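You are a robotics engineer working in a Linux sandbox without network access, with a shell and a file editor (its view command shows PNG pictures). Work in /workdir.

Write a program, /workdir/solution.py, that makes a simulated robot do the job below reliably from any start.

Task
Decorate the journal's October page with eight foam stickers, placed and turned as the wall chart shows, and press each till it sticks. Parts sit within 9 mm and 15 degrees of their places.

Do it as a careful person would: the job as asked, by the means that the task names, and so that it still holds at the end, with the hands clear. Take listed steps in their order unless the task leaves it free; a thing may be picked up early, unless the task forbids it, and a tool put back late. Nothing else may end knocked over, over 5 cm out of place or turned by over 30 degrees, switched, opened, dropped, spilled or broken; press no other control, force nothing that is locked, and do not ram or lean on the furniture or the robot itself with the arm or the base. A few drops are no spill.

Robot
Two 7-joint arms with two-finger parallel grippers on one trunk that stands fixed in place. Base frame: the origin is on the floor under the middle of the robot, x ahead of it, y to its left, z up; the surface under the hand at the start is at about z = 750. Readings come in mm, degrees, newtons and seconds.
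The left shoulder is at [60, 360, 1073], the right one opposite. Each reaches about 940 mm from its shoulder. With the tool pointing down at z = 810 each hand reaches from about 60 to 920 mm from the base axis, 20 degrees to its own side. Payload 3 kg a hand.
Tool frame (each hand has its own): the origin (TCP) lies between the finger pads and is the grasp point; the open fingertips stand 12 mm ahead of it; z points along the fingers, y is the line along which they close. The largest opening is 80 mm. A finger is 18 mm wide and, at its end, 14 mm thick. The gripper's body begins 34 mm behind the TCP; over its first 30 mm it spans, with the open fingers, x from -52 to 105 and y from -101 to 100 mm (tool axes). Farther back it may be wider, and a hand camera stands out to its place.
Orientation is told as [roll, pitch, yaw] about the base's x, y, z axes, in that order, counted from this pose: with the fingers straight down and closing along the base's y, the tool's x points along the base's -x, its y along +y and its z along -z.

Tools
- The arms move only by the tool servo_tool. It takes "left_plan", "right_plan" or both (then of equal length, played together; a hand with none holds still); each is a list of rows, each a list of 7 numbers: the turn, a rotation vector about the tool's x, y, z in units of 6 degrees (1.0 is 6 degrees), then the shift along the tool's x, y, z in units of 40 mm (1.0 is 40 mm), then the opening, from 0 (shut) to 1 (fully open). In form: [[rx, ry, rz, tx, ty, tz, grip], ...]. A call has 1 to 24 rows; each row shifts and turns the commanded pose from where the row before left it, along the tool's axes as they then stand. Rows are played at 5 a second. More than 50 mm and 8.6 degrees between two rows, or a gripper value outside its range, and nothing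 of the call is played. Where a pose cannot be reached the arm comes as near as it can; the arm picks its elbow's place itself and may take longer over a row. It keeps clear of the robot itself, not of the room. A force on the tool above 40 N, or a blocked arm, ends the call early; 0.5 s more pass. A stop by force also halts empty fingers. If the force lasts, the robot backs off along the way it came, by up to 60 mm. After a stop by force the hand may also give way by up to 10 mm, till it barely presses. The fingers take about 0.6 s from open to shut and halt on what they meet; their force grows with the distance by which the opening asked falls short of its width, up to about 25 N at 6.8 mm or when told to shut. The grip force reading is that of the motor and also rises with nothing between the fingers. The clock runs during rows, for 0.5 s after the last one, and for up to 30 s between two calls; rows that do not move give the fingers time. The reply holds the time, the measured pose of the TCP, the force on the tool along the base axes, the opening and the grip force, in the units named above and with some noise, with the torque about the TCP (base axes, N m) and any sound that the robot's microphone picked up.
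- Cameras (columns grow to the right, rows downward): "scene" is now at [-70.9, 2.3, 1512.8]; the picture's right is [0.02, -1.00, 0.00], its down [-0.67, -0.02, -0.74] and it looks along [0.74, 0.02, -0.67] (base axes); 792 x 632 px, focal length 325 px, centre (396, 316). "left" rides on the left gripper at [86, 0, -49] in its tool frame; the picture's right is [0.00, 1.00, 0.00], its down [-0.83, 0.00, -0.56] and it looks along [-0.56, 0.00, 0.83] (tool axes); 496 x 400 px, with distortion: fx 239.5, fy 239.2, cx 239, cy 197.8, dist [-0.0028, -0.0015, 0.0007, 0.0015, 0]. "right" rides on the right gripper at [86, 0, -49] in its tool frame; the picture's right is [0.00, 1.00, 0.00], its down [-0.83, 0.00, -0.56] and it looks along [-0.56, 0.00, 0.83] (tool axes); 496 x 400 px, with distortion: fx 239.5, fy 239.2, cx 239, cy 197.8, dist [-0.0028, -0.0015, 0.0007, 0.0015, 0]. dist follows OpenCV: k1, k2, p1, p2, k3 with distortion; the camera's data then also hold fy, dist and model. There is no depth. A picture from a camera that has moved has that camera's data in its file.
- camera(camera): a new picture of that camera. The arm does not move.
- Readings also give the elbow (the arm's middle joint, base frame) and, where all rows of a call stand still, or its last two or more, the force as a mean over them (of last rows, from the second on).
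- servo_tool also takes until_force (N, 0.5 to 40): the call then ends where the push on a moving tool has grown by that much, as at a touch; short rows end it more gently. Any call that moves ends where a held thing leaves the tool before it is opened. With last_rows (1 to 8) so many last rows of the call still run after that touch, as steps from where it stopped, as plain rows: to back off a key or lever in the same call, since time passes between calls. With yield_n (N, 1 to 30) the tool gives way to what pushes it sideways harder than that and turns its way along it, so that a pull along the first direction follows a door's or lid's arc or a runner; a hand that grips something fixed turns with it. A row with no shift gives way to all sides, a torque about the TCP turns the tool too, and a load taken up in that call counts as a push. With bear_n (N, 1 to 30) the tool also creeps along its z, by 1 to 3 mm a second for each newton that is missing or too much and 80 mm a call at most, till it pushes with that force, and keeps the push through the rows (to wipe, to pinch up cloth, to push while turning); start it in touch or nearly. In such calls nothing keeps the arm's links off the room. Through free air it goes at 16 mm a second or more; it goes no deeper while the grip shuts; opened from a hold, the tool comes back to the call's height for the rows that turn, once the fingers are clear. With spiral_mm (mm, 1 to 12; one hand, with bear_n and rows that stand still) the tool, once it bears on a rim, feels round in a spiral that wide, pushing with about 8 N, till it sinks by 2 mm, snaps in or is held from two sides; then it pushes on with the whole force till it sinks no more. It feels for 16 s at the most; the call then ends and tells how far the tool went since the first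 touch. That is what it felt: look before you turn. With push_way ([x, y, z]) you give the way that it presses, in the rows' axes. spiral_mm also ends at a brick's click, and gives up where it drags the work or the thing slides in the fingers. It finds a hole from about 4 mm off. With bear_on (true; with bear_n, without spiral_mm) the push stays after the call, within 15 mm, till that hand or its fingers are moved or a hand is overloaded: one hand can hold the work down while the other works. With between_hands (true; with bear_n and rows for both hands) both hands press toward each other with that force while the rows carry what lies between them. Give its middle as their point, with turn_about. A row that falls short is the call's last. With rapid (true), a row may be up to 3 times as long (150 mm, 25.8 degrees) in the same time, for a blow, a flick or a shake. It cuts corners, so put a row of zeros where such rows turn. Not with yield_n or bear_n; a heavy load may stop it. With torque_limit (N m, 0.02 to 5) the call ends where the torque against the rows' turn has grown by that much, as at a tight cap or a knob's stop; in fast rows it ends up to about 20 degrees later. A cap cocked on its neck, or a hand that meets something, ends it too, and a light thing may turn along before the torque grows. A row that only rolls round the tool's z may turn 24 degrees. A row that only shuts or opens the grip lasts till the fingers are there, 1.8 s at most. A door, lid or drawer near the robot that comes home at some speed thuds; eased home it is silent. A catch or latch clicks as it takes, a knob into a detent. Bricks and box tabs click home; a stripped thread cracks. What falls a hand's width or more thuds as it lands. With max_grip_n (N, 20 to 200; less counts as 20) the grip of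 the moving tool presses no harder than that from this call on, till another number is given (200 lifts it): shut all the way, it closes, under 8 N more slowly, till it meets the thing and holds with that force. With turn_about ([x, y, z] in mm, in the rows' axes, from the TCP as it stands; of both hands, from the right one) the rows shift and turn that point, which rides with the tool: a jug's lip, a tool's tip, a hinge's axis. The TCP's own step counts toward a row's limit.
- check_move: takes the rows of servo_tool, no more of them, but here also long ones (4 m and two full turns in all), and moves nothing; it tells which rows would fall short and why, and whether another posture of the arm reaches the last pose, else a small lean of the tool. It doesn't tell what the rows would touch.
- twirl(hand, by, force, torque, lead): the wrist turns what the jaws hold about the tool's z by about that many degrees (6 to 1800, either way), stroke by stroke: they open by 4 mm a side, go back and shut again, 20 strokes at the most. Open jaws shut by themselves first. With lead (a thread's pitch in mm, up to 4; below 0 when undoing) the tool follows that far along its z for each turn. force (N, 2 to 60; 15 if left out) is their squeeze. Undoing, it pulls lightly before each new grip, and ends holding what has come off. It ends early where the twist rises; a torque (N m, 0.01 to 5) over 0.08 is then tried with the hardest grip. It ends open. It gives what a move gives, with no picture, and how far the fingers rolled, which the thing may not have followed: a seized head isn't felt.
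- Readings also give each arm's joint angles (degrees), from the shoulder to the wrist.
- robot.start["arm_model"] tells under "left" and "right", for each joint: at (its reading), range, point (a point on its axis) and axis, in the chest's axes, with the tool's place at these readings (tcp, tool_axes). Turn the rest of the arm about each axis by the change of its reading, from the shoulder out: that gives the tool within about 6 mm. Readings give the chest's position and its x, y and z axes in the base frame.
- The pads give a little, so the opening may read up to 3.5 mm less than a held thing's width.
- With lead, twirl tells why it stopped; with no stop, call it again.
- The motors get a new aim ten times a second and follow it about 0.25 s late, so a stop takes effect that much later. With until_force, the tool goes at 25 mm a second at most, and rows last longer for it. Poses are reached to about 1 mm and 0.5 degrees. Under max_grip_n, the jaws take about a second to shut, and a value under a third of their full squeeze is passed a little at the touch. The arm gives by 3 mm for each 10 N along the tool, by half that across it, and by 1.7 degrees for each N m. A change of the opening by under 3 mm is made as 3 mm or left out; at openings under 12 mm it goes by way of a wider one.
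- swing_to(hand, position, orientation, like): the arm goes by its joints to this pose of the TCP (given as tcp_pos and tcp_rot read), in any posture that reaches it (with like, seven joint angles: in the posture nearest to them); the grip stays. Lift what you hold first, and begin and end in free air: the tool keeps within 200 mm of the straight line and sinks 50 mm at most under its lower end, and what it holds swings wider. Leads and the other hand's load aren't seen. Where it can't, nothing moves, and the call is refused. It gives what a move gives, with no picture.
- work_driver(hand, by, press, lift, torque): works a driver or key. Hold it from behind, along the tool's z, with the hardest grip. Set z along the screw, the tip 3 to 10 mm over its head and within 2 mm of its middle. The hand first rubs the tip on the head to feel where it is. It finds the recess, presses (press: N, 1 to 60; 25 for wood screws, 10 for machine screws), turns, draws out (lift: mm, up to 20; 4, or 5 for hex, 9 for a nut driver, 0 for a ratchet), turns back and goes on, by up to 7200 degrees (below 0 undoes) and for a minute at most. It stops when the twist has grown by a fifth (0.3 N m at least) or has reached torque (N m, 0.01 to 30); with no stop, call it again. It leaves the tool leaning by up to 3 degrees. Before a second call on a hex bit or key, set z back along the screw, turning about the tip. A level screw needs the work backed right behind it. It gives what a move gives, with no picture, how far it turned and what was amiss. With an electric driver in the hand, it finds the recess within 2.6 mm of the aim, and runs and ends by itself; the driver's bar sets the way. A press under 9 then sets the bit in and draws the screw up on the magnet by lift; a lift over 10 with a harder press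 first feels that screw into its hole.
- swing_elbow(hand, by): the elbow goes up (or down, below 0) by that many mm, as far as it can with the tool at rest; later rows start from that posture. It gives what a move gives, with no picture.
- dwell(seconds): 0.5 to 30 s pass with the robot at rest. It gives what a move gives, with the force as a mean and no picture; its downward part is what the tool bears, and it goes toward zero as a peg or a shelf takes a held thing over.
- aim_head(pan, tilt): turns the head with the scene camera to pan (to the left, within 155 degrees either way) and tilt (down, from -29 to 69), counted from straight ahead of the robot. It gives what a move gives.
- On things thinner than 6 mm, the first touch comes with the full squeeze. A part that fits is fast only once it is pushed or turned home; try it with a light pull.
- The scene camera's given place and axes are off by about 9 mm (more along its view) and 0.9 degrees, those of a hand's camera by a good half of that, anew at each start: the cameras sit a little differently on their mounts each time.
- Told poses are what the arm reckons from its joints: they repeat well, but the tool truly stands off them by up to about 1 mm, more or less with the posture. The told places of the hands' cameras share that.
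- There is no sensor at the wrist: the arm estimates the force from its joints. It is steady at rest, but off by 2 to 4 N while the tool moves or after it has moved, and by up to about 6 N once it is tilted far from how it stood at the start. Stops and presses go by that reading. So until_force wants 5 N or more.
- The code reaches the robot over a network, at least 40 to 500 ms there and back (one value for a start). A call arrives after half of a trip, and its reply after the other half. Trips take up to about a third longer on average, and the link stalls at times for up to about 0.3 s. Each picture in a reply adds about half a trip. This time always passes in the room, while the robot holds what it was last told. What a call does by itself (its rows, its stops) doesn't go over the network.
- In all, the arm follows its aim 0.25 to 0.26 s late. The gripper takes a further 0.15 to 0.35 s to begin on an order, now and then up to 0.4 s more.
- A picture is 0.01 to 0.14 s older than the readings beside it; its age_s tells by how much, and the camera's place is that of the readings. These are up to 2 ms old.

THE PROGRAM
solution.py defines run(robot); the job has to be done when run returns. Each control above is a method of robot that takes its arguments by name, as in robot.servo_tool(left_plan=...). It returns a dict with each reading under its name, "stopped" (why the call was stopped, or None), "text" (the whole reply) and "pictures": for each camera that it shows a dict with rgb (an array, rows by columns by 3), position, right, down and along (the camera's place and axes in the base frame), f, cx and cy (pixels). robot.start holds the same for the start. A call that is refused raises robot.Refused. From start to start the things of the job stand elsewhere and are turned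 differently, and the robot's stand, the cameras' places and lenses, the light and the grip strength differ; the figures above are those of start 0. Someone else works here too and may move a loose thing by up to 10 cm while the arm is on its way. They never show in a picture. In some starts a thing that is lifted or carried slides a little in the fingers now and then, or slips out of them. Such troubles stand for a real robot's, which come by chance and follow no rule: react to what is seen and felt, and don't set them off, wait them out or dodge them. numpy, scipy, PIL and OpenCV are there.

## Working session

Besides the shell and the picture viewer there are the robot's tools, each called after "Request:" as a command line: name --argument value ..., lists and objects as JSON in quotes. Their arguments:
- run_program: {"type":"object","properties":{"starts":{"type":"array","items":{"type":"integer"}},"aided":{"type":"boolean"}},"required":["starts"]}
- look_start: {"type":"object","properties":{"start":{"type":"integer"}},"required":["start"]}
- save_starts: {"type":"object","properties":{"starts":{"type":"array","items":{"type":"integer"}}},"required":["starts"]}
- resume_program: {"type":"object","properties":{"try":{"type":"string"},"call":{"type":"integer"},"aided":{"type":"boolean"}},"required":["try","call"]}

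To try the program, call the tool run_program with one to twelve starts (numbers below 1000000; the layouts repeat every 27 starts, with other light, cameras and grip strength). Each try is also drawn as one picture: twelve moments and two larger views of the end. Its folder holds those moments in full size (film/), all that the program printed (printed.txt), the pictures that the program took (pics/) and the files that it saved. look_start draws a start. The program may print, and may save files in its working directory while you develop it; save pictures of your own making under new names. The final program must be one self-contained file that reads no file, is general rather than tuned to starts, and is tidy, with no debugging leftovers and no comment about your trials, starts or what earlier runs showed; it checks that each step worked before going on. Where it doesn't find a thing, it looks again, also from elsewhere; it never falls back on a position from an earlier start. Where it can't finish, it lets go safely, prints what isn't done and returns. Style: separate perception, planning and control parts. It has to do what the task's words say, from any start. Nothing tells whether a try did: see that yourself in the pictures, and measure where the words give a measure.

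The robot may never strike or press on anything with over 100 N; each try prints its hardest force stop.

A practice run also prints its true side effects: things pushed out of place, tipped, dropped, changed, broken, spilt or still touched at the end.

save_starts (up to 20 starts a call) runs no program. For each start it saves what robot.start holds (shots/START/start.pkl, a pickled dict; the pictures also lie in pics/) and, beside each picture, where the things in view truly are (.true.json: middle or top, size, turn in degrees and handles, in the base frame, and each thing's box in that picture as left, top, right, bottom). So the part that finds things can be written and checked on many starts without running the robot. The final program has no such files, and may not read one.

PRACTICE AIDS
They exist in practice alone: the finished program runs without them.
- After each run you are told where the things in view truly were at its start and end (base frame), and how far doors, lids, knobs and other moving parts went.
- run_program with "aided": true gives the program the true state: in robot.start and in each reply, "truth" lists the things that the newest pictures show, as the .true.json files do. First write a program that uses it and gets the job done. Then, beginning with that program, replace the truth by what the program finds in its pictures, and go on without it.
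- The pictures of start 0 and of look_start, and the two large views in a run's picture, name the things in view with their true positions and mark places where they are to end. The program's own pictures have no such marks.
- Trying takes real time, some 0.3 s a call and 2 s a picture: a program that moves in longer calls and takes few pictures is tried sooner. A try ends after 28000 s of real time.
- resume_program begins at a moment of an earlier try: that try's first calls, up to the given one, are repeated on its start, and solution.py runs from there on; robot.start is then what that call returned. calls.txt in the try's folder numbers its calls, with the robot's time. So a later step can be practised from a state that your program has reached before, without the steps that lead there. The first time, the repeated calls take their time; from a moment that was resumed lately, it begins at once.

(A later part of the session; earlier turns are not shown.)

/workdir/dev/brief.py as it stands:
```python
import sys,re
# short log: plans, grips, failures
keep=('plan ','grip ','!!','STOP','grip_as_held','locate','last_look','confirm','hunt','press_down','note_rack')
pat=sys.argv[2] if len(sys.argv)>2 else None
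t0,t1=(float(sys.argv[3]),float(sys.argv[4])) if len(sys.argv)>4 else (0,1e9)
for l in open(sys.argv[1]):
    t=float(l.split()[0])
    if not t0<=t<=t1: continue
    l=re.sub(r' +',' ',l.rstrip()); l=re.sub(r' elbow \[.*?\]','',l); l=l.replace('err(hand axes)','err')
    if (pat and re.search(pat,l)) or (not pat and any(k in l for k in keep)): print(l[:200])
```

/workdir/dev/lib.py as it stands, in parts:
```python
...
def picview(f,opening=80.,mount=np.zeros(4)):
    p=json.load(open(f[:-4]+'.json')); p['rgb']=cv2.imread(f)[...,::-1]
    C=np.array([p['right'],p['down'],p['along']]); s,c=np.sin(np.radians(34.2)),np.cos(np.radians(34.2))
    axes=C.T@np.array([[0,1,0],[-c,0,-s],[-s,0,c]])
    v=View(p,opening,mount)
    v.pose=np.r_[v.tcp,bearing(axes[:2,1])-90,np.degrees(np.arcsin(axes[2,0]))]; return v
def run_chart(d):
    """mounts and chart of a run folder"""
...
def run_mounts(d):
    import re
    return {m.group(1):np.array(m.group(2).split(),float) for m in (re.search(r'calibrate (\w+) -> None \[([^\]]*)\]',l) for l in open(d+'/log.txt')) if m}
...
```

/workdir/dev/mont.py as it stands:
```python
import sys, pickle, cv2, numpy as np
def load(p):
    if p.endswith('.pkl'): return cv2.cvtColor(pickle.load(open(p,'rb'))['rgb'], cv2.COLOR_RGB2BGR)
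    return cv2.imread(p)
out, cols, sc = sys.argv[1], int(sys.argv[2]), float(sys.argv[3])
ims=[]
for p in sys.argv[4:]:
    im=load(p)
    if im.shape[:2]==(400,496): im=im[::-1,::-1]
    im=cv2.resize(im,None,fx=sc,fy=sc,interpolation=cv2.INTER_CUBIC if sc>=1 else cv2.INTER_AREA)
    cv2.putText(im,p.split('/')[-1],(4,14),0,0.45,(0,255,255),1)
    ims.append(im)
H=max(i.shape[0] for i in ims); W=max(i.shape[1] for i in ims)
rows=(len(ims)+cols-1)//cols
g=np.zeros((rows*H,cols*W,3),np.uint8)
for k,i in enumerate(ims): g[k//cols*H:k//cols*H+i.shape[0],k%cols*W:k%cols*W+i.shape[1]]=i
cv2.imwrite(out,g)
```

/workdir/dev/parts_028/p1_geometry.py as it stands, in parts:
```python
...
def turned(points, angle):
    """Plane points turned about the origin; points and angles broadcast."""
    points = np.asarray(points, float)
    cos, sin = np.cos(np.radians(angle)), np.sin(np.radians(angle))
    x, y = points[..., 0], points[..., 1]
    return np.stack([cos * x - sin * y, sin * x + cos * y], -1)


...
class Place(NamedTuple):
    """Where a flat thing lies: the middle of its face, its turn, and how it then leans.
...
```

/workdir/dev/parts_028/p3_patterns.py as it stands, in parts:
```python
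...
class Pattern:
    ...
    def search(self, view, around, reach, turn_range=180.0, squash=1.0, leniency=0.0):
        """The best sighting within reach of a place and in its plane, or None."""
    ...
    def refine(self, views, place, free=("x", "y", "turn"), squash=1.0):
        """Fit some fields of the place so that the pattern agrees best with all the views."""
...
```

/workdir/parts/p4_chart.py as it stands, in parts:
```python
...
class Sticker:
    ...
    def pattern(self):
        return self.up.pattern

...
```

View /workdir/view/outl.png

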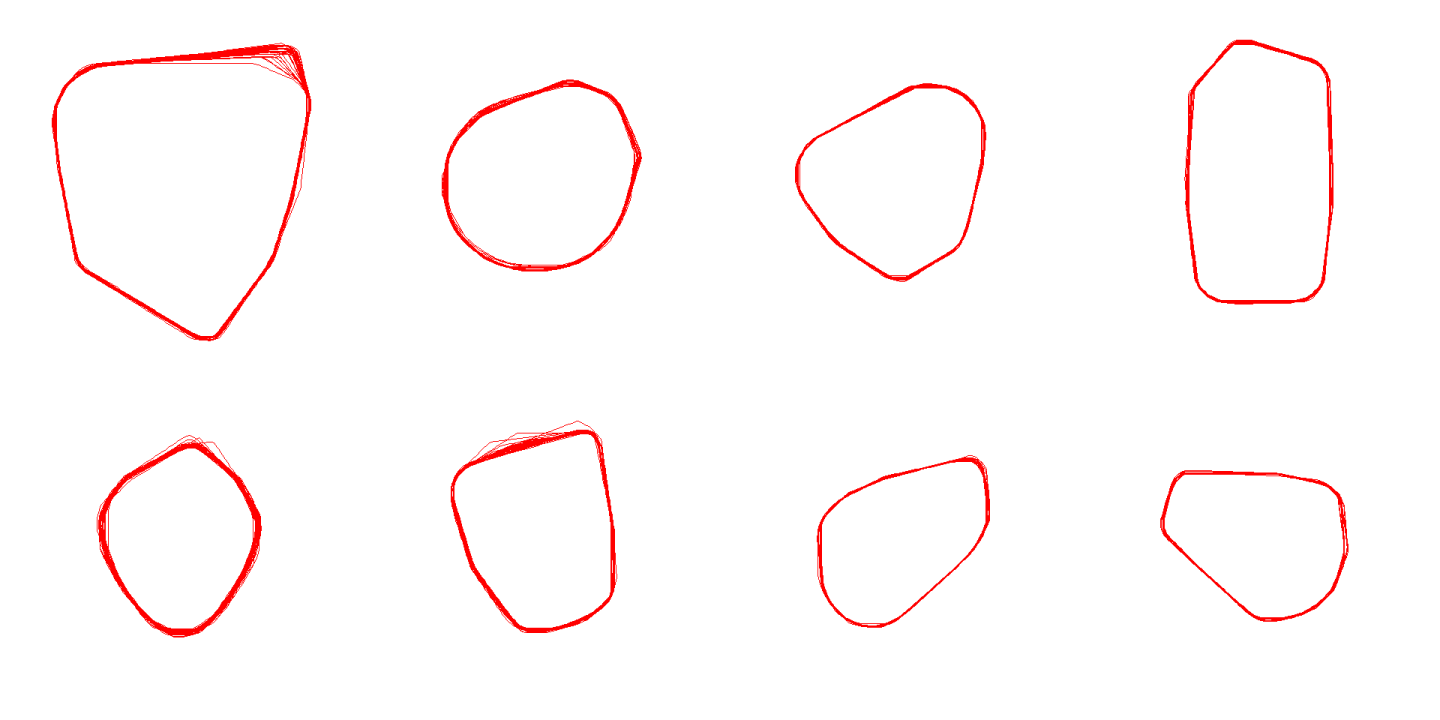

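```bash
cd /workdir && cat dev/slips.py | head -40; for r in 024 026 027 028; do python3 dev/slips.py $r 2>&1 | cut -c1-210; done
```

```text
import sys,re,glob,json
for run in sys.argv[1:]:
  for d in sorted(glob.glob('/workdir/runs/%s_*'%run)):
    L=open(d+'/log.txt').read().split('\n'); T=[json.loads(l) for l in open(d+'/truth.txt')] if glob.glob(d+'/truth.txt') else []
    for i,l in enumerate(L):
        m=re.search(r' pick (left|right) ([a-z ]+) <.* (yaw\S+ t\S+ d\S+)',l)
        if m: name,grip=m[2],m[1][0]+' '+m[3]; g=None; stop=None
        m=re.search(r' grip .* pose \[(.*?)\].* sq (\S+)',l)
        if m: g=(float(l.split()[0]),[round(float(x)) for x in m[1].split()[:3]],m[2]); stop=None
        m=re.search(r'STOP.* pose \[(.*?)\]',l)
        if m: stop=(float(l.split()[0]),[round(float(x)) for x in m[1].split()[:3]])
        m=re.search(r'!! transfer \w+ (.*)',l)
        if m and 'no grip' not in l and 'been seen' not in l and 'came down' not in l and 'lies in' not in l:
            c=int(l.split()[1][1:]); land=next((t[3]['foam %s sticker'%name] for t in T if t[0]>c and 'foam %s sticker'%name in t[3]),None)
            kind='nohold' if 'get hold' in l else 'slip'
            print(d.split('/')[-1].replace('_start','.'),name[:6],grip,kind,g and g[1:],stop and '+%.0fs %s'%(stop[0]-g[0],stop[1]) if kind=='slip' else '','->',land and ([round(x) for x in land[0]],round(land[2])))
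024.1005 ice cr r yaw54 t-25 d2.5 nohold ([850, -72, 791], '0.1')  -> None
024.1008 ice cr r yaw60 t-20 d2.5 nohold ([832, -64, 791], '0.0')  -> None
024.1008 macaro r yaw60 t-20 d2.5 nohold ([810, -11, 789], '0.0')  -> None
024.1008 cupcak r yaw66 t-8 d0.0 nohold ([539, 188, 769], '0.1')  -> None
024.1008 cupcak r yaw66 t0 d0.0 nohold ([548, 198, 768], '0.2')  -> None
024.1008 cupcak r yaw66 t-8 d0.0 nohold ([551, 215, 769], '0.0')  -> None
024.1008 cupcak l yaw66 t20 d0.0 slip ([545, 202, 773], '2.9') None -> None
024.1009 donut l yaw324 t8 d0.0 slip ([710, 76, 794], '2.6') +10s [562, 311, 850] -> None
024.1009 macaro l yaw0 t-14 d0.0 slip ([835, 66, 794], '3.8') +5s [626, 58, 830] -> None
Traceback (most recent call last):
  File "/workdir/dev/slips.py", line 16, in <module>
    print(d.split('/')[-1].replace('_start','.'),name[:6],grip,kind,g and g[1:],stop and '+%.0fs %s'%(stop[0]-g[0],stop[1]) if kind=='slip' else '','->',land and ([round(x) for x in land[0]],round(land[2])))
                                                                                                              ~^^^
TypeError: 'NoneType' object is not subscriptable
027.10 ice lo l yaw240 t-20 d0.0 nohold ([442, 298, 766], '0.1')  -> ([431, 308, 752], 180)
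027.10 strawb r yaw12 t-14 d0.0 slip ([417, 212, 763], '2.5') None -> ([328, 128, 752], 180)
027.14 ice cr l yaw180 t32 d0.0 nohold ([855, 15, 798], '0.2')  -> None
027.14 cupcak l yaw288 t-14 d5.0 slip ([724, -44, 788], '1.1') None -> None
027.14 cupcak l yaw288 t0 d5.0 slip ([724, -45, 786], '4.0') None -> None
027.14 cupcak l yaw288 t-14 d5.0 slip ([724, -44, 788], '4.2') None -> None
027.14 cupcak l yaw288 t-8 d5.0 slip ([724, -44, 787], '4.2') None -> None
028.1020 ice cr r yaw60 t-20 d5.0 slip ([819, -14, 788], '6.6') +4s [774, -15, 892] -> ([769, 2, 777], 134)
028.1020 donut l yaw294 t0 d0.0 slip ([541, 262, 770], '3.6') +3s [601, 249, 812] -> ([581, 261, 759], 0)
028.1020 cheese l yaw228 t0 d0.0 nohold ([752, -15, 791], '0.1')  -> ([727, -21, 762], 180)
028.1022 ice cr r yaw90 t-14 d5.0 slip ([818, -108, 788], '5.3') +13s [537, 190, 786] -> ([537, 189, 759], 0)
028.1022 donut l yaw294 t0 d0.0 slip ([682, 215, 770], '2.6') None -> ([684, 214, 759], 0)
028.1023 donut r yaw102 t0 d5.0 slip ([747, -130, 786], '6.2') +13s [600, 100, 784] -> ([600, 99, 759], 0)
028.1023 donut l yaw282 t0 d0.0 slip ([597, 97, 770], '2.0') None -> ([599, 97, 759], 0)
028.1024 cheese l yaw300 t14 d0.0 slip ([531, 227, 773], '2.9') None -> ([524, 232, 759], 0)
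028.1024 cheese l yaw48 t8 d0.0 nohold ([526, 232, 771], '0.2')  -> ([516, 213, 759], 0)
028.1025 ice cr r yaw72 t-14 d5.0 nohold ([831, -89, 789], '0.1')  -> ([860, -75, 761], 20)
028.1025 macaro r yaw186 t20 d0.0 nohold ([834, -24, 795], '0.0')  -> ([839, -25, 780], 0)
028.1026 cheese r yaw132 t0 d0.0 slip ([780, -82, 790], '1.2') None -> ([525, 231, 759], 0)
028.1089 donut l yaw294 t-8 d0.0 slip ([686, 226, 771], '2.7') +4s [617, 206, 816] -> ([631, 214, 759], 0)
028.1089 macaro l yaw276 t-20 d0.0 nohold ([816, -4, 794], '0.1')  -> ([810, -25, 776], 40)
028.1094 ice cr l yaw180 t32 d0.0 nohold ([856, 15, 798], '0.1')  -> ([851, 14, 780], 0)
028.1094 ice cr l yaw168 t32 d0.0 nohold ([860, 14, 795], '0.0')  -> ([876, 12, 765], 38)
```

```bash
cd /workdir && cat dev/lib.py && cat parts/p2* | sed -n 1,110p && ls runs/028_start1020/pics | grep png | sed -n 30,60p | tr '\n' ' '; cat dev/e17.py
```

```text
import glob, pickle, sys
exec(''.join(open(f).read() for f in sorted(glob.glob('/workdir/parts/p*.py'))))
STARTS=(0,2,3,6,8,9,10,14,19,21,24,28)
NAMES=['ice cream','donut','ice lolly','macaron','strawberry','cupcake','cheesecake','chocolate cake']
def oldview(f,hand,mount=np.zeros(4)):
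    p=pickle.load(open(f,'rb')); L=p['last']
    R=Rotation.from_euler('xyz',L[hand+'_tcp_rot'],degrees=True).as_matrix()@np.diag([-1.,1,-1])
    v=View(p,L[hand+'_grip_width'],mount); v.truth={t['name']:t for t in p['truth'] or []}
    return v
def chart_of(s):
    for t in (s,s+4,0):
        if t not in STARTS: continue
        v=oldview(f'/workdir/runs/010_start{t}/chartC.pkl','left'); c=find_chart_frame(v)
        if c is not None: return v,c,read_chart(v,c)
np.set_printoptions(linewidth=200,suppress=True,precision=2)
def newview(f,mount=np.zeros(4)):
    p,tcp,axes,op,truth,pose=pickle.load(open(f,'rb'))
    v=View(p,op,mount); v.truth={t['name']:t for t in truth or []}; v.pose=pose; return v
import json
def picview(f,opening=80.,mount=np.zeros(4)):
    p=json.load(open(f[:-4]+'.json')); p['rgb']=cv2.imread(f)[...,::-1]
    C=np.array([p['right'],p['down'],p['along']]); s,c=np.sin(np.radians(34.2)),np.cos(np.radians(34.2))
    axes=C.T@np.array([[0,1,0],[-c,0,-s],[-s,0,c]])
    v=View(p,opening,mount)
    v.pose=np.r_[v.tcp,bearing(axes[:2,1])-90,np.degrees(np.arcsin(axes[2,0]))]; return v
def run_chart(d):
    """mounts and chart of a run folder"""
    M={}; chart=None
    for h in HANDS:
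        for f in [f for f in sorted(glob.glob(f'{d}/pics/*_{h}.png')) if '/000_' not in f][:8]:
            v=picview(f)
            if v.pose[4]>-40: break
            if h not in M:
                mk={s:pad_marks(v,s) for s in (-1,1)}; m=measure_mount(v,mk) if all(mk.values()) else None
                if m is not None: M[h]=m
            if h=='left' and v.tcp[0]>800 and chart is None:
                c=find_chart_frame(v); chart=read_chart(v,c) if c is not None else None
        M.setdefault(h,np.zeros(4))
    return M,chart
def run_pics(d):
    import os
    return sorted((f for f in glob.glob(d+'/pics/*.png') if '/000_' not in f),key=lambda f:int(os.path.basename(f).split('_')[0]))
def run_mounts(d):
    import re
    return {m.group(1):np.array(m.group(2).split(),float) for m in (re.search(r'calibrate (\w+) -> None \[([^\]]*)\]',l) for l in open(d+'/log.txt')) if m}
def run_points(d):
    M=run_mounts(d); P=[]
    for h in HANDS:
        V=[v for v in (picview(f,80,M[h]) for f in run_pics(d)[:30] if f.endswith(h+'.png')) if abs(v.pose[4]-10)<1.5 and v.pose[2]>1000 and abs(v.pose[3])<2][:5]
        P.append(stereo_points(V))
    return np.concatenate(P)


# ---------------------------------------------------------------------------------------------
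# Perception: pictures
# ---------------------------------------------------------------------------------------------

def edge_sides(layer, fine, coarse, noise):
    detail = cv2.GaussianBlur(layer, (0, 0), fine) - cv2.GaussianBlur(layer, (0, 0), coarse)
    return detail / np.hypot(detail, noise)


class View:
    """A picture of a hand camera, with the pose of the tool that it was taken from."""

    def __init__(self, picture, opening, mount):
        """mount: how the camera sits off its told place; a shift in tool axes, and a roll."""
        self.picture, self.opening = picture, opening
        self.rgb = np.asarray(picture["rgb"], np.float32)
        self.lens = np.array([[picture["f"], 0, picture["cx"]],
                              [0, picture.get("fy", picture["f"]), picture["cy"]], [0, 0, 1]])
        self.distortion = np.array(picture.get("dist", np.zeros(5)), float)
        told = unit(np.array([picture["right"], picture["down"], picture["along"]], float))
        cos, sin = heading(CAMERA_SLANT)
        self.axes = told.T @ [[0, 1, 0], [-cos, 0, -sin], [-sin, 0, cos]]
        self.tcp = picture["position"] - self.axes @ CAMERA_AT
        self.eye = self.from_tool(CAMERA_AT + mount[:3])
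        self.camera_axes = Rotation.from_euler("z", mount[3], degrees=True).as_matrix() @ told

    def with_mount(self, mount):
        return View(self.picture, self.opening, mount)

    def from_tool(self, points):
        return self.tcp + points @ self.axes.T

    def pixels(self, points):
        """Column and row of base-frame points; far outside for what lies beside or behind."""
        local = (points - self.eye) @ self.camera_axes.T
        depth = np.maximum(local[..., 2], 0.3 * np.linalg.norm(local, axis=-1))
        x, y = local[..., 0] / depth, local[..., 1] / depth
        k1, k2, p1, p2, k3 = self.distortion
        r2 = np.minimum(x * x + y * y, 2.0)
        gain = 1 + r2 * (k1 + r2 * (k2 + r2 * k3))
        x, y = (x * gain + 2 * p1 * x * y + p2 * (r2 + 2 * x * x),
                y * gain + 2 * p2 * x * y + p1 * (r2 + 2 * y * y))
        pixels = np.stack([x, y], -1) * np.diag(self.lens)[:2] + self.lens[:2, 2]
        return np.where(local[..., 2:] > 0, pixels, -1e4)

    def rays(self, pixels):
        """Base-frame directions of pixels, of length 1 along the camera's view."""
        flat = cv2.undistortPoints(np.asarray(pixels, float).reshape(-1, 1, 2), self.lens,
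                                   self.distortion)
        return at_height(flat[:, 0], 1.0) @ self.camera_axes

    def on_level(self, pixels, z):
        rays = self.rays(pixels)
        return (self.eye + rays * (z - self.eye[2]) / np.minimum(rays[:, 2:], -1e-3))[:, :2]

    def sample(self, layer, points):
        """Values of a layer of the picture at a two-dimensional array of base-frame points."""
        return cv2.remap(layer, self.pixels(points).astype(np.float32), None, cv2.INTER_LINEAR)

    @cached_property
    def free(self):
        """1 where the hand's own fingers don't hide the scene."""
        free = np.ones(self.rgb.shape[:2], np.float32)
        inner = self.opening / 2
        pad = box_corners((-9.5, inner - 0.5, -11), (9.5, inner + 15, TIP_REACH + 0.5))
        shank = np.r_[box_corners((-9.5, inner + 3, -8), (9.5, inner + 17, -8)),
                      box_corners((-11, inner - 1, -40), (11, inner + 27, -40))]
        for side, part in product((-1, 1), (pad, shank)):
            corners = self.pixels(self.from_tool(part * [1, side, 1]))
            cv2.fillConvexPoly(free, cv2.convexHull(np.round(corners).astype(np.int32)), 0.0)
        return free

    @cached_property
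    def logs(self):
        """Logarithms of red, green and blue: shade and colour cast only add to them."""
        return np.log(cv2.GaussianBlur(self.rgb, (0, 0), 0.6) + 10.0)

    @cached_property
    def colour(self):
        """Red against green, yellow against blue, and brightness."""
        mix = np.float32([[1.0, -1.0, 0.0], [0.5, 0.5, -1.0], [0.2, 0.2, 0.2]])
        return self.logs @ mix.T

    @cached_property
    def tint(self):
        """Colour without brightness, which the edges of shadows hardly change."""
        return self.colour[..., :2].copy()

    @cached_property
    def relief(self):
        """Near 1 on the paler side of any edge, however faint, and near -1 on the other."""
        return edge_sides(self.logs.min(2), 0.7, 1.6, 0.01)

    @cached_property
    def ink(self):
        """How much darker than their surroundings thin strokes are."""
        ink = cv2.morphologyEx(self.logs[..., :2].mean(2), cv2.MORPH_BLACKHAT, disc(11))
        return cv2.GaussianBlur(ink, (0, 0), 0.7)


def first_edge(profile):
    """Where a profile that starts on a light ground first drops, to a fraction of a pixel."""
    drops = np.maximum(-np.diff(np.log(profile + 10.0)), 0.0)
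    peak = int(np.argmax(drops > 0.4 * drops.max()))
    while peak + 1 < len(drops) and drops[peak + 1] > drops[peak]:
        peak += 1
    around = np.arange(max(peak - 2, 0), min(peak + 2, len(drops)))
    return np.average(around + 0.5, weights=np.maximum(-np.diff(profile)[around], 1e-6))
101_left.png 107_right.png 114_left.png 118_left.png 123_right.png 127_left.png 131_left.png 133_left.png 137_right.png 140_right.png 146_left.png 150_left.png 153_left.png 158_left.png 164_left.png 168_left.png 176_left.png 179_left.png 188_left.png 193_left.png 205_left.png 207_left.png 209_left.png 211_left.png 214_left.png 222_left.png 224_left.png 234_left.png 236_left.png 241_left.png 248_left.png 

_VARIANTS = [(-8, 80, 36), (-14, 80, 36), (0, 80, 36), (-14, 80, 48), (-8, 80, 24), (-20, 80, 36)]
def run(robot):
    global toppling_costs, TOPPLING_TILT, STROKE_PACE, STROKE, MOST_VAIN_HUNTS, places_to_look
    job = Job(robot); job.prepare(); desk = job.desk; out = open('fin.txt', 'w')
    rng = np.random.default_rng(int(abs(robot.start['left_tcp_pos'][0]) * 10)); n = rng.integers(6)
    places_to_look = lambda middle, old=places_to_look: old(middle)[:3]
    strokes = []; inner = Arm.let_go_moving
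    def spy(self, goal, opening): strokes.append((self.pose.copy(), goal)); inner(self, goal, opening)
    Arm.let_go_moving = spy
    def truth(k): return _S['truth'].get('foam %s sticker' % _name(k)) if 0 else _S['fresh'].get('foam %s sticker' % _name(k))
    for i in rng.permutation(8)[:4]:
        k = job.stickers[i]; face, back = k.face, k.back; print(_name(k)[:5], end=': ', file=out)
        for attempt in range(4):
            pick, TOPPLING_TILT, STROKE_PACE = v = _VARIANTS[n % 6]; n += 1; STROKE = 4.9 * STROKE_PACE
            toppling_costs = lambda hand, grips, place: np.where(grips.tilt == pick, (twist_of(hand, contact_poses(hand, grips, place)) / 100.0) ** 4, np.inf)
            try:
                if not attempt: job.locate(k)
                was = k.up; strokes.clear(); dropped = False
                if k.up is face: k.face, k.back = back, face
                try:
                    for m in range(3):
                        job.transfer(k, np.inf)
                        if k in job.lost: break
                        k.face, k.back = face, back; job.locate(k)
                        if k.up is face: k.face, k.back = back, face
                except Failure as f:
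                    print('%d/%d/%d FAIL(%s)' % (*v, str(f)[:30]), end=' ', file=out, flush=True); job.let_go()
                finally: k.face, k.back = face, back
                job.locate(k); t = truth(k)
                if strokes:
                    a, b = strokes[0]; d = turned(desk.places[k].xy - a[:2], -a[3])
                    print('%d/%d/%d %s%s @%.0f,%.0f' % (*v, 'flip' if k.up is not was else 'NO', '' if t and (t['tilt'] > 90) == (k.up is back) else '?', *d), end=' | ', file=out, flush=True)
            except Failure as f:
                print('%d/%d/%d LOST' % v, _S['truth'].get('foam %s sticker' % _name(k), {}).get('tilt'), end=' | ', file=out, flush=True); job.let_go(); break
        print(file=out, flush=True)
    job.withdraw()
```

```bash
cd /workdir && sed -n 55,122p parts/p1*; cat dev/debug.py | head -120
```

```text
    turn: float
    lean_x: float = 0.0
    lean_y: float = 0.0

    @property
    def xy(self):
        return np.array([self.x, self.y])

    @property
    def lean(self):
        return np.hypot(self.lean_x, self.lean_y)

    @property
    def tipping(self):
        return Rotation.from_rotvec([self.lean_x, self.lean_y, 0.0], degrees=True).as_matrix()

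    def on_face(self, offsets):
        """Points in space, from level offsets from the middle that lean with the thing."""
        return np.array(self[:3]) + offsets @ self.tipping[:, :2].T

    def outward(self, points):
        """Plane points in the thing's own axes -> in the axes that the place is given in."""
        return self.xy + turned(points, self.turn)

    def inward(self, points):
        return turned(np.asarray(points) - self.xy, -self.turn)

    def carrying(self, other):
        """The place of a thing that is given relative to this one."""
        return Place(*self.outward(other.xy), self.z + other.z, self.turn + other.turn)

    def relative_to(self, frame):
        return Place(*frame.inward(self.xy), self.z - frame.z, wrapped(self.turn - frame.turn))

    def offset_from(self, other):
        """Level distance and difference in turn."""
        return np.linalg.norm(self.xy - other.xy), abs(wrapped(self.turn - other.turn))


# A hand's pose is an array [x, y, z, yaw, tilt]: the TCP, the turn about the vertical, and the
# lean about the closing axis, which so stays level. A positive tilt raises the hand's camera.

def tool_axes(poses):
    """Matrices whose columns are the tool's x, y and z axes."""
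    yaw, tilt = np.radians(poses[..., 3]), np.radians(poses[..., 4])
    cos_y, sin_y, cos_t, sin_t = np.cos(yaw), np.sin(yaw), np.cos(tilt), np.sin(tilt)
    return np.stack([np.stack([-cos_y * cos_t, -sin_y * cos_t, sin_t], -1),
                     np.stack([-sin_y, cos_y, 0 * yaw], -1),
                     np.stack([-cos_y * sin_t, -sin_y * sin_t, -cos_t], -1)], -1)


def hand_place(pose):
    """The level frame that rides with a hand: its y axis is the closing axis."""
    return Place(*pose[:4])


def raised(pose, by):
    return pose + [0.0, 0.0, by, 0.0, 0.0]


def tip_depth(tilt):
    """How far the fingers' lowest edge lies under the TCP."""
    tilt = np.radians(np.abs(tilt))
    return TIP_REACH * np.cos(tilt) + FINGER_HALF_WIDTH * np.sin(tilt)


def box_corners(low, high):
    return np.array(list(product(*zip(low, high))), float)


# ---- development logging ----
import json, pickle, time, traceback
_LOG = open('log.txt', 'w')
_S = {'t': 0.0, 'truth': {}, 'fresh': {}, 'n': 0, 'depth': 0, 'job': None, 'calls': 0}
_NAMES = ['ice cream', 'donut', 'ice lolly', 'macaron', 'strawberry', 'cupcake', 'cheesecake', 'chocolate cake']
np.set_printoptions(linewidth=200, suppress=True, precision=1)
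def _log(*a):
    print('%6.1f c%-4d' % (_S['t'], _S['calls']), '  ' * _S['depth'], *a, file=_LOG, flush=True)
def _name(k):
    j = _S['job']
    return _NAMES[j.stickers.index(k)] if j and k in j.stickers else '?'
def _fmt(v):
    if isinstance(v, Sticker): return _name(v)
    if isinstance(v, Place): return '(%.1f %.1f %.1f %.1f' % tuple(v[:4]) + (' lean %.0f %.0f)' % v[4:] if v.lean else ')')
    if isinstance(v, Arm): return v.hand
    if isinstance(v, np.record): return '<x%.1f y%.1f yaw%.0f t%.0f d%.1f o%.1f w%.1f c%.1f>' % tuple(v)
    if isinstance(v, np.recarray): return 'contacts'
    if isinstance(v, np.ndarray): return str(v) if v.size < 7 else 'arr'
    if isinstance(v, (float, np.floating)): return '%.2f' % v
    if isinstance(v, (tuple, list)): return '[' + ' '.join(map(_fmt, v[:8])) + ']'
    if isinstance(v, Pattern): return v.layer
    if isinstance(v, (View, Obstacles)): return type(v).__name__
    if isinstance(v, dict): return 'dict'
    return str(v)
def _trace(cls, name, enter=True, after=None):
    inner = getattr(cls, name)
    def outer(self, *a, **k):
        if enter: _log(name, *map(_fmt, a)); _S['depth'] += 1
        try:
            r = inner(self, *a, **k)
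        except Exception as e:
            _log('!!', name, type(e).__name__, e); raise
        finally:
            if enter: _S['depth'] -= 1
        if after: _log(' ' + name, *([] if enter else map(_fmt, a)), '->', _fmt(r), after(self, r, *a))
        return r
    setattr(cls, name, outer)
def _true(k, place):
    t = _S['fresh'].get('foam %s sticker' % _name(k))
    if not t: return ''
    if k.up is k.back or t['tilt'] > 90: return 'TRUE back %s yaw %s tilt %s' % (t['centre'], t['yaw'], t['tilt'])
    p = _tplace(k, t); a = _S['job'].arms[_S['job'].working]
    return 'TRUE %s tilt %s err(hand axes) %s %.0f' % (_fmt(p), t['tilt'], turned(place.xy - p.xy, -a.pose[3]), wrapped(place.turn - p.turn))
_DT = [-10, 0, 20, 0, 0, -20, 0, 20]
def _tplace(k, t):
    dt = _DT[_S['job'].stickers.index(k)]; o = turned(k.face.outline, dt)
    return Place(*(t['centre'][:2] - turned((o.min(0) + o.max(0)) / 2, t['yaw'] + 90)), t['centre'][2] + 2, wrapped(t['yaw'] + 90 + dt))
def _armstate(a): return '%s pose %s F %s open %.1f asked %.1f sq %.1f elbow %s' % (a.hand, a.pose, a.force, a.opening, a.asked_opening, a.squeeze, np.int32(a.joints)) + ' z%.0f' % a.elbow[2]
for _n in ('prepare', 'bring_to_goal', 'fasten', 'inspect', 'transfer', 'pick', 'lay', 'press', 'let_go', 'withdraw', 'hunt', 'topple', 'feel_page'): _trace(Job, _n)
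_trace(Job, 'calibrate', False, lambda s, r, a: '%s bias %s' % (np.round(a.mount, 2), a.biases[-1]))
_trace(Job, 'locate', False, lambda s, r, k: 'off %s %s' % (_fmt(s.offset(k)), _true(k, r)))
_trace(Job, 'stickers_around', False, lambda s, r, p: len(r))
_trace(Job, 'confirm', False, lambda s, r, k, p: '')
_trace(Job, 'last_look', False, lambda s, r, a, k, l: _true(k, r))
_trace(Job, 'grip_as_held', False, lambda s, r, a, k, g: _true(k, hand_place(a.pose)))
_trace(Job, 'note_rack', False, lambda s, r, *a: '%s rails %s' % (_fmt(s.desk.rack.place), s.desk.rack.rails))
_trace(Job, 'note_page', False, lambda s, r, *a: '%s %s %s' % (s.working, _fmt(s.desk.page), [(t['centre'], t['yaw']) for n, t in _S['fresh'].items() if n == 'bullet journal']))
for _n in ('grip', 'press_down', 'feel_down', 'swing_home', 'let_go_moving'): _trace(Arm, _n, False, lambda s, r, *a: _armstate(s))
_note, _look, _play, _init, _plan = Arm.note, Arm.look, Arm.play, Job.__init__, plan_transfer
def _n2(self, reply):
    _S['t'] = reply.get('t', _S['t']); _S['truth'].update({t['name']: t for t in reply.get('truth') or []}); _note(self, reply)
Arm.note = _n2
def _p2(self, steps, **o):
    _S['calls'] += -(-len(steps) // 24)
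    r = _play(self, steps, **o)
    if r and 'as was asked' not in r: _log('STOP', r[:70], _armstate(self))
    return r
Arm.play = _p2
def _l2(self):
    _S['calls'] += 1
    robot = self.robot
    class Tap:
        def camera(_, **k):
            r = robot.camera(**k); _S['fresh'] = {t['name']: t for t in r.get('truth') or []}; return r
    self.robot = Tap()
    try: v = _look(self)
    finally: self.robot = robot
    print(json.dumps([_S['calls'], self.hand, self.opening, {n: [t['centre'], t['yaw'], t['tilt']] for n, t in _S['fresh'].items() if n.startswith('foam')}]), file=_TRUTH, flush=True)
    print(self.hand, self.biases[-1].round(2).tolist(), self.pose.round(0).tolist(), file=_BIAS, flush=True)
    return v
_BIAS = open('bias.txt', 'w'); _TRUTH = open('truth.txt', 'w')
Arm.look = _l2
_rise = Arm.raise_elbow
def _r2(self):
    z = self.elbow[2]; _S['calls'] += int(z < SHOULDER[self.hand][2] + 100)
    try: _rise(self)
    finally: _log('raise_elbow %.0f' % z, _armstate(self))
Arm.raise_elbow = _r2
def _i2(self, robot):
    _init(self, robot); _S['job'] = self
Job.__init__ = _i2
def plan_transfer(*a):
    r = _plan(*a); _log('plan', _fmt(r)); return r
```

```bash
cd /workdir && python3 dev/mont.py view/m.png 2 1.6 runs/028_start1020/pics/076_right.png runs/028_start1020/pics/078_right.png; cat dev/picof.py; grep -n "hunt\|confirm" runs/028_start1020/log.txt | head -12 | cut -c1-200
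```

```text
import sys,glob,os
# picof.py rundir call...  -> picture files of these camera calls
d=sys.argv[1]
calls=[int(l.split()[0]) for l in open(d+'/calls.txt') if l.split()[-1]=='camera']
pics=sorted((f for f in glob.glob(d+'/pics/*.png') if '/000_' not in f),key=lambda f:int(os.path.basename(f).split('_')[0]))
print(' '.join(pics[calls.index(int(c))] for c in sys.argv[2:]))
21: 114.7 c59      hunt ice cream
22: 307.3 c127       !! hunt Impasse it wasn't found
53: 403.1 c169     hunt donut
54: 410.1 c175        confirm tint (579.0 260.6 761.0 1.2) -> (579.8 260.4 760.9 2.0 lean -2 -1) 
154: 731.5 c323     hunt cheesecake
155: 741.5 c329        confirm tint (751.7 -10.1 782.0 3.0) -> (752.1 -10.7 782.9 2.9 lean -0 1) 
167: 766.7 c341     hunt cheesecake
168: 778.8 c347        confirm relief (723.7 -21.0 761.0 -171.7) -> (725.1 -21.6 763.2 -170.8 lean 1 1) 
179: 811.9 c360     hunt cheesecake
180: 822.1 c366        confirm tint (726.0 -25.3 810.8 -119.1 lean -2 40) -> None 
181: 827.8 c370        confirm relief (726.7 -21.6 761.0 -171.4) -> (725.8 -21.7 764.2 -170.6 lean -3 -3) 
192: 863.3 c384     hunt cheesecake
```

View /workdir/view/m.png

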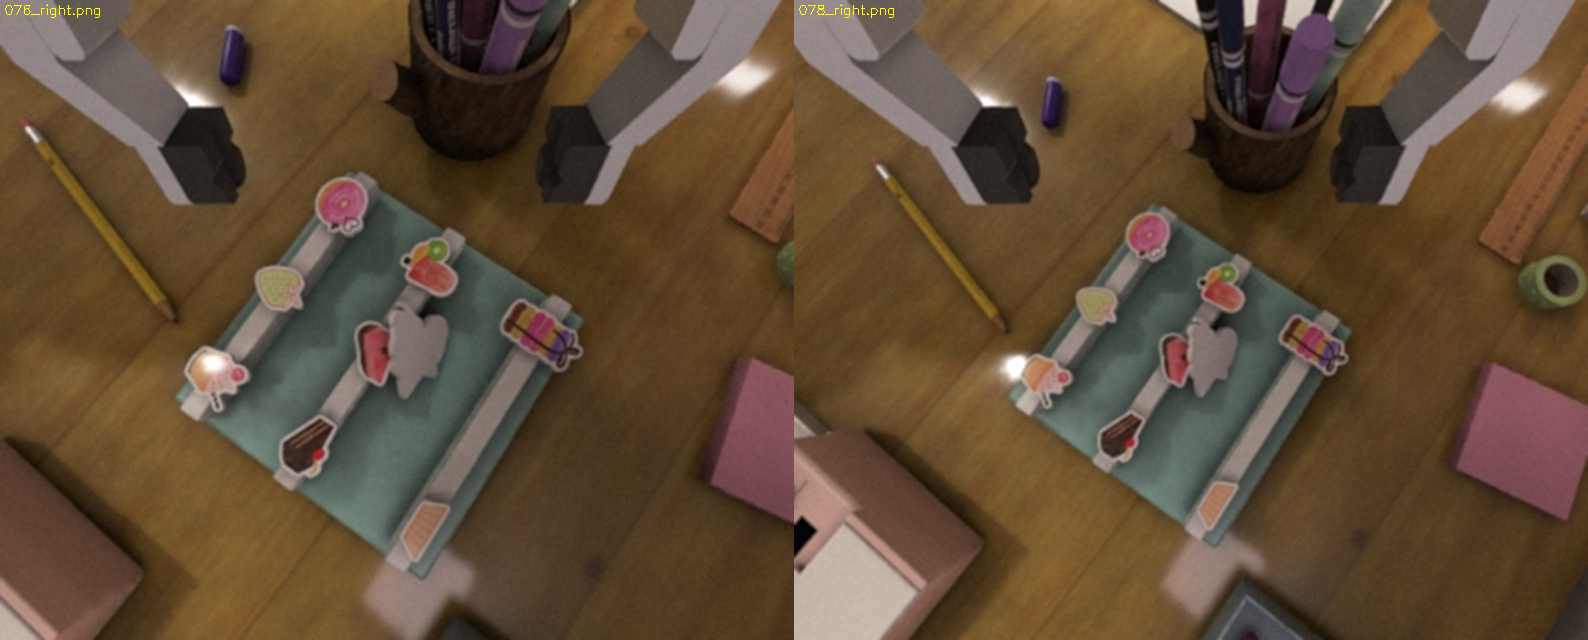

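```bash
cd /workdir && cat > dev/t_lean.py <<'EOF'
exec(open('/workdir/dev/lib.py').read())
import time
d='runs/028_start1020'; M=run_mounts(d); _,(st,let)=run_chart(d)
k=st[0]
for f in ('076_right','078_right'):
    v=picview(d+'/pics/'+f+'.png',80,M['right'])
    for ang in (0,20,30,40,50,60):
        t=time.time()
        s=k.back.pattern.search(v,Place(769,2,778,0,*turned([0,ang],8)),20,leniency=0.5)
        s2=k.back.pattern.refine([v],s.place,free=('x','y','turn','lean_x','lean_y'))
        print(f,ang,np.array(s.place),round(s.score,2),np.array(s2.place),round(s2.score,2),round(time.time()-t,2))
EOF
python3 dev/t_lean.py; grep "note_rack" runs/028_start1020/log.txt | head -2
```

```text
076_right 0 [772.13   6.52 778.   115.1    0.     0.  ] 0.41 [771.76   6.71 778.   115.35   1.46  -9.91] 0.43 0.31
076_right 20 [768.2    2.55 778.29 129.08  -2.78  19.81] 0.39 [768.6    2.41 778.29 129.39  -2.35  25.9 ] 0.42 0.33
076_right 30 [769.     2.88 777.93 128.11  -4.18  29.71] 0.41 [768.71   2.91 777.93 128.08  -5.21  26.64] 0.42 0.35
076_right 40 [769.98   5.48 776.46 119.03  -5.57  39.61] 0.52 [769.93   5.54 776.46 120.77 -14.85  36.31] 0.66 0.31
076_right 50 [772.25   3.68 773.99 127.84  -6.96  49.51] 0.45 [771.84   3.37 773.99 127.65  -4.61  46.14] 0.54 0.33
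076_right 60 [773.77   2.43 769.3  -16.63  -8.35  59.42] 0.37 [774.29   2.07 769.3  -15.79  -7.47  61.85] 0.38 0.33
078_right 0 [772.61   6.26 778.   114.42   0.     0.  ] 0.37 [772.07   6.63 778.   114.93  -2.55 -11.76] 0.4 0.35
078_right 20 [768.15   2.76 778.29 128.56  -2.78  19.81] 0.39 [768.54   2.82 778.29 128.67  -3.89  24.7 ] 0.4 0.34
078_right 30 [769.1    3.31 777.86 127.34  -4.18  29.71] 0.4 [769.79   4.47 777.86 124.42 -12.21  34.9 ] 0.54 0.36
078_right 40 [769.77   5.57 777.01 119.56  -5.57  39.61] 0.53 [769.93   5.45 777.01 121.25 -14.82  36.77] 0.65 0.29
078_right 50 [772.33   3.24 774.1  128.84  -6.96  49.51] 0.44 [772.07   2.92 774.1  128.63  -3.25  47.11] 0.53 0.29
078_right 60 [774.57   4.92 768.08 122.53  -8.35  59.42] 0.36 [773.92   5.2  768.08 122.43  -9.29  55.36] 0.41 0.36
  81.5 c46       note_rack View (747.2 -3.7 778.0 3.3) -> None (749.5 -3.2 778.0 3.4) rails [-54.3   5.5  73.1]
 114.7 c59       note_rack View (749.5 -3.2 778.0 3.4) -> None (747.9 -3.5 778.0 3.7) rails [-54.3   5.5  73.1]
```

```bash
cd /workdir && cat dev/t_l14.py; cat dev/t_plan3.py; python3 dev/t_l14.py 14 0 2>&1 | tail -30
```

```text
exec(open('/workdir/dev/t_plan3.py').read().split("if __name__")[0])
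s,ki=int(sys.argv[1]),int(sys.argv[2])
J,d,c,yaw=make(s); D=J.desk; k=st[ki]; place=D.places[k]; print(place, D.rack.rails, D.rack.homes[k])
for o in st:
    if o is not k and len(sys.argv)>3: D.places[o]=D.page.carrying(o.goal)
g=grip_contacts(k.face); A=D.around(k)
for h in HANDS:
    P=contact_poses(h,g,place); P[:,2]-=g.depth
    r=reach_costs(h,P); pc=pose_costs(h,P,A.obstacles); f=finger_costs(g,P,A.clutter,PICK_PLAY)
    tot=g.cost+pc+np.minimum(f,12); o=[i for i in np.argsort(tot) if g.depth[i]>0][:10]
    for i in o: print(h,'x%.1f y%.1f yaw%.0f t%.0f d%.1f span%.1f w%.1f c%.1f'%tuple(g[i]),'reach %.1f pose %.1f fing %.1f'%(r[i],pc[i],f[i]))
m=(np.abs(g.yaw-180)<=12)&(g.tilt>=32)&(g.depth==5)
P=contact_poses('left',g,place); P[:,2]-=g.depth
for i in np.nonzero(m)[0]: print('x%.1f y%.1f yaw%.0f t%.0f d%.1f span%.1f w%.1f c%.1f'%tuple(g[i]),reach_costs('left',P[[i]]),finger_costs(g[[i]],P[[i]],A.clutter,PICK_PLAY), posture('left',P[[i]])[2], np.linalg.norm(posture('left',P[[i]])[0]-SHOULDER['left']))
exec(open('/workdir/dev/lib.py').read())
import time, json
M,(st,lett)=run_chart('/workdir/runs/024_start1011')
P0=np.load('view/pts0.npy'); P0=P0[(P0[:,2]>773)&(P0[:,0]<760)&((P0[:,1]>20)|(P0[:,1]<-200))]
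DT=[-10,0,20,0,0,-20,0,20]
def layout(s):
    T={}
    for f in glob.glob(f'shots/{s}/pics/*.true.json'):
        for t in json.load(open(f))['things']: T[t['name']]=t
    for n,ref in (('pink highlighter cap',(675,135)),('grey fineliner cap',(704,147)),('thermal printer',(642,-280)),('magenta gel pen cap',(658,103)),('black fineliner cap',(669,79))):
        if n in T: d=np.array(T[n]['centre'][:2])-ref; break
    S=[T.get('foam %s sticker'%n) for n in NAMES]
    return d,S
REL=np.array([(68,0),(-60,56),(0,56),(68,56),(-60,0),(-60,-56),(0,0),(0,-56.)])
def make(s):
    d,S=layout(s); j=[i for i,t in enumerate(S) if t]
    if not j: return None
    j=j[0]; yaw=S[j]['yaw']+90; c=np.array(S[j]['centre'][:2])-turned(REL[j],yaw)
    rack=at_height(c+turned(grid(np.arange(-75,85,1.5),np.arange(-80,80,1.5)).reshape(-1,2),yaw),783.)
    D=Desk(Obstacles(np.r_[P0+np.r_[d,0],rack]),Place(605+d[0],230+d[1],757.,0))
    D.places={k:Place(*(c+turned(r-(turned(k.outline,dt).min(0)+turned(k.outline,dt).max(0))/2,yaw)),782.,yaw+dt) for k,r,dt in zip(st,REL,DT)}; D.rack=Rack(D.places)
    J=Job.__new__(Job); J.desk=D; J.stickers=st; J.lettering=lett; J.working=None; J.penalties=defaultdict(float)
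    return J,d,c,yaw
if __name__=='__main__':
  for s in map(int,sys.argv[1:]) if len(sys.argv)>1 else range(27):
    m=make(s)
    if not m: print(s,'no truth'); continue
    J,d,c,yaw=m; D=J.desk; txt='%2d dy%4.0f rack %.0f,%.0f '%(s,d[1],*c); t0=time.time()
    for k,n in zip(st,NAMES):
        txt+='| '+n[:2]+n[4]+' '
        for i in range(4):
            try: ch,rest=J.plan_move(k,np.inf)
            except Failure as e: txt+='FAIL '; break
            J.working=ch.hand; g=ch.contact
            txt+='%s%.0f/%.0f/%.0f%s:%.0f '%(ch.hand[0].upper(),g.yaw%180,g.tilt,g.depth,'@%.0f'%a if abs(a:=heading(g.yaw%180)@[g.x,g.y])>7 else '',ch.cost)
            D.places[k]=rest or D.page.carrying(k.goal)
            if not rest: break
    print(txt,flush=True)
right x1.3 y-2.5 yaw222 t32 d5.0 span52.0 w49.2 c10.6 reach 2.3 pose 2.3 fing 56.5
right x0.8 y-3.4 yaw228 t40 d7.5 span52.4 w49.3 c4.3 reach 1.4 pose 8.7 fing 52.7
right x-2.6 y-0.3 yaw186 t40 d2.5 span47.3 w39.2 c9.5 reach 1.4 pose 3.7 fing 55.2
right x0.4 y-3.9 yaw228 t40 d2.5 span52.4 w49.0 c19.2 reach 1.2 pose 3.5 fing 2.9
right x-0.0 y-3.2 yaw216 t32 d7.5 span51.2 w48.5 c11.8 reach 1.8 pose 2.2 fing 72.8
right x1.1 y-3.0 yaw228 t40 d5.0 span52.3 w49.4 c8.7 reach 1.4 pose 5.7 fing 42.7
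right x-11.0 y0.4 yaw180 t40 d7.5 span44.1 w38.0 c7.4 reach 1.4 pose 8.6 fing 79.6
right x-4.5 y-0.7 yaw186 t40 d5.0 span47.6 w39.6 c10.6 reach 1.3 pose 5.5 fing 67.7
right x1.5 y-2.3 yaw222 t40 d7.5 span51.9 w49.2 c8.5 reach 1.0 pose 8.2 fing 63.9
right x0.7 y-3.1 yaw222 t40 d5.0 span52.2 w49.2 c12.3 reach 0.8 pose 5.1 fing 51.5
x5.6 y0.8 yaw168 t32 d5.0 span44.4 w41.4 c2.8 [0.83] [70.15] [22.2] 703.6538021711985
x8.6 y0.2 yaw168 t32 d5.0 span44.4 w41.4 c3.5 [1.22] [69.9] [23.32] 706.5759603263817
x4.8 y1.0 yaw168 t40 d5.0 span44.4 w41.4 c4.1 [0.23] [67.54] [8.74] 693.6927366963251
x7.7 y0.4 yaw168 t40 d5.0 span44.4 w41.4 c5.9 [0.32] [67.17] [9.61] 696.5827061222532
x3.9 y0.6 yaw174 t32 d5.0 span45.3 w41.4 c2.5 [0.73] [70.41] [22.62] 702.7809423349152
x8.4 y-0.0 yaw174 t32 d5.0 span44.9 w41.9 c3.8 [1.31] [70.4] [24.26] 707.1357474989852
x3.1 y0.7 yaw174 t40 d5.0 span45.2 w41.4 c3.7 [0.15] [65.82] [9.85] 692.8047889842458
x7.5 y0.0 yaw174 t40 d5.0 span44.9 w41.9 c5.4 [0.29] [66.21] [11.09] 697.1014989011254
x-0.7 y0.2 yaw180 t32 d5.0 span46.2 w40.4 c3.0 [0.45] [69.46] [23.26] 700.0716350946576
x9.8 y-0.4 yaw180 t32 d5.0 span45.1 w42.1 c4.6 [1.79] [63.93] [26.96] 710.0439470449215
x-1.5 y0.2 yaw180 t40 d5.0 span46.3 w40.3 c4.1 [0.04] [66.73] [11.9] 690.1026065616719
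x7.5 y-0.4 yaw180 t40 d5.0 span45.1 w42.1 c6.0 [0.33] [67.48] [14.1] 698.5307476934533
x-3.6 y-0.6 yaw186 t32 d5.0 span48.0 w39.8 c9.8 [0.43] [70.13] [25.44] 699.8390309182141
x9.9 y-0.4 yaw186 t32 d5.0 span45.6 w42.6 c4.5 [inf] [46.56] [30.15] 712.3939323657524
x-4.5 y-0.7 yaw186 t40 d5.0 span47.6 w39.6 c10.6 [0.] [67.69] [15.61] 689.8750534588453
x9.1 y-0.5 yaw186 t40 d5.0 span45.6 w42.6 c6.1 [0.66] [46.22] [18.63] 702.1933756161602
x5.7 y-1.0 yaw192 t32 d5.0 span46.2 w43.2 c12.1 [2.1] [58.43] [32.45] 711.7139105601722
x10.1 y-0.1 yaw192 t32 d5.0 span46.3 w43.1 c5.6 [inf] [37.92] [34.5] 715.5444029922903
x4.8 y-1.2 yaw192 t40 d5.0 span46.2 w43.3 c14.3 [0.6] [58.3] [22.6] 701.6178431353926
x9.3 y-0.4 yaw192 t40 d5.0 span46.3 w43.1 c7.1 [1.05] [38.2] [23.6] 705.3741644177412
```

```bash
cd /workdir && python3 dev/brief.py runs/028_start1094/log.txt . 80 200 | cut -c1-230 | head -40; grep -n "pick left macaron" -A6 runs/028_start1089/log.txt | head -9 | cut -c1-230
```

```text
 86.1 c43 note_rack View (778.3 19.0 778.0 1.8) -> None (778.3 18.6 778.0 1.8) rails [-54.9 5.4 74.3]
 86.1 c43 locate ice cream -> (855.2 15.3 782.0 -8.9) off [399.05 8.94] TRUE (854.0 16.0 782.0 -9.0) tilt 0 err [-0.9 1. ] 0
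 86.1 c43 transfer ice cream 25.00
 86.1 c43 plan [[16.31 left <x1.6 y0.1 yaw180 t32 d0.0 o42.2 w40.4 c4.1>] (541.0 296.0 761.0 60.0)]
 86.1 c43 feel_page left ice cream
 107.6 c48 feel_down [541. 296. 769. 0. 0.] 4.00 4.50 -> True left pose [540.6 296.4 770.1 -0.2 -0.2] F [-0.4 -0.6 3.2] open 16.6 asked 15.0 sq 0.0 z1307
 109.1 c49 pick left ice cream <x1.6 y0.1 yaw180 t32 d0.0 o42.2 w40.4 c4.1>
 122.8 c53 last_look left ice cream [7.00 12.00] -> (853.6 14.9 782.0 -8.9) TRUE (854.0 16.0 782.0 -9.0) tilt 0 err [0.3 1.1] 0
 128.6 c55 feel_down [ 855.1 14.9 794.7 -188.9 32. ] 11.00 -> False left pose [ 855.7 14.4 794.2 -189.1 32. ] F [-0.8 -1.2 -0.1] open 51.5 asked 51.2 sq 0.1 z1056
 134.0 c57 grip 40.36 4.50 -> False left pose [ 856.4 15. 798.1 -189. 32.3] F [-0.2 -0.8 3.7] open 32.6 asked 32.7 sq 0.1 z1059
 134.0 c57 !! pick Failure the fingers didn't get hold of it
 134.0 c57 !! transfer Failure the fingers didn't get hold of it
 134.0 c57 let_go
 143.8 c62 note_rack View (778.3 18.6 778.0 1.8) -> None (777.6 18.5 778.0 1.7) rails [-54.9 5.4 74.3]
 143.8 c62 hunt ice cream
 155.9 c68 confirm tint (854.8 15.5 782.0 -8.8) -> (854.3 15.1 782.5 -8.9 lean 1 -2)
 155.9 c68 locate ice cream -> (854.3 15.1 782.0 -8.9) off [398.85 8.90] TRUE (854.0 16.0 782.0 -9.0) tilt 0 err [-0.4 0.8] 0
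 155.9 c68 transfer ice cream 25.00
 155.9 c68 plan [[17.51 left <x6.3 y0.6 yaw168 t32 d0.0 o41.3 w41.3 c4.4>] (541.0 296.0 761.0 60.0)]
 155.9 c68 pick left ice cream <x6.3 y0.6 yaw168 t32 d0.0 o41.3 w41.3 c4.4>
 162.8 c71 last_look left ice cream [7.00 12.00] -> (853.6 14.9 782.0 -8.9) TRUE (854.0 16.0 782.0 -9.0) tilt 0 err [0. 1.2] 0
 168.6 c73 feel_down [ 859.9 14.5 794.7 -200.9 32. ] 11.00 -> False left pose [ 859.3 13.9 794.5 -200.9 31.9] F [-1. -1.1 0.4] open 50.6 asked 50.3 sq 0.1 z1047
 170.4 c74 STOP stopped in row 2 (left hand): the held thing left the tool; the comman left pose [ 859.6 14.3 794.6 -200.8 31.9] F [-0.8 -1. 0.3] open 35.6 asked 36.8 sq 0.1 z1047
 175.1 c76 grip 41.26 4.50 -> False left pose [ 859.6 14.3 794.7 -200.8 31.9] F [-0.8 -1.1 0.3] open 32.8 asked 33.6 sq 0.0 z1047
 175.1 c76 !! pick Failure the fingers didn't get hold of it
 175.1 c76 !! transfer Failure the fingers didn't get hold of it
 175.1 c76 let_go
 184.9 c81 note_rack View (777.6 18.5 778.0 1.7) -> None (777.6 18.2 778.0 1.7) rails [-54.9 5.4 74.3]
 184.9 c81 hunt ice cream
 196.9 c87 confirm tint (880.8 13.6 764.0 -14.0 lean -1 40) -> (880.0 13.3 766.3 -11.7 lean 4 37)
 196.9 c87 locate ice cream -> (880.0 13.3 766.1 -11.7 lean 4 37) off [412.32 11.76] TRUE (879.2 13.8 767.0 -13.0) tilt 38 err [-1. 0.2] 1
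 196.9 c87 transfer ice cream 25.00
 196.9 c87 !! transfer Impasse no grip on it is within reach and clear of other things
 196.9 c87 let_go
 199.3 c88 bring_to_goal donut 25.00
121: 457.9 c222       pick left macaron <x1.5 y-1.2 yaw276 t-20 d0.0 o44.2 w44.2 c7.5>
122- 468.6 c226          last_look left macaron [7.00 12.00] -> (814.3 -3.1 782.0 18.6) TRUE (813.6 -3.5 782.0 18.0) tilt 0 err(hand axes) [-0.1  0.8] 1
123- 474.0 c228          feel_down [816.1  -3.8 794.  -65.4 -20. ] 11.00 -> False left pose [816.2  -4.2 794.  -65.7 -19.9] F [1.9 1.2 1. ] open 53.0 asked 53.2 sq 0.1 elbow [  4  82  46  44 -38  50 -34] z1060
124- 475.5 c229         STOP stopped in row 4 (left hand): the held thing left the tool; the comman left pose [816.2  -4.2 794.1 -65.2 -20. ] F [2.5 2.7 1.5] open 35.4 asked 39.7 sq 1.9 elbow [  4  82  46  44 -38  50 -34] z1061
125- 479.7 c231          grip 44.15 4.50 -> False left pose [816.2  -4.2 794.2 -65.2 -20. ] F [2.7 3.8 1. ] open 36.9 asked 36.5 sq 0.1 elbow [  4  82  46  44 -38  50 -34] z1061
126- 479.7 c231         !! pick Failure the fingers didn't get hold of it
127- 479.7 c231       !! transfer Failure the fingers didn't get hold of it
```

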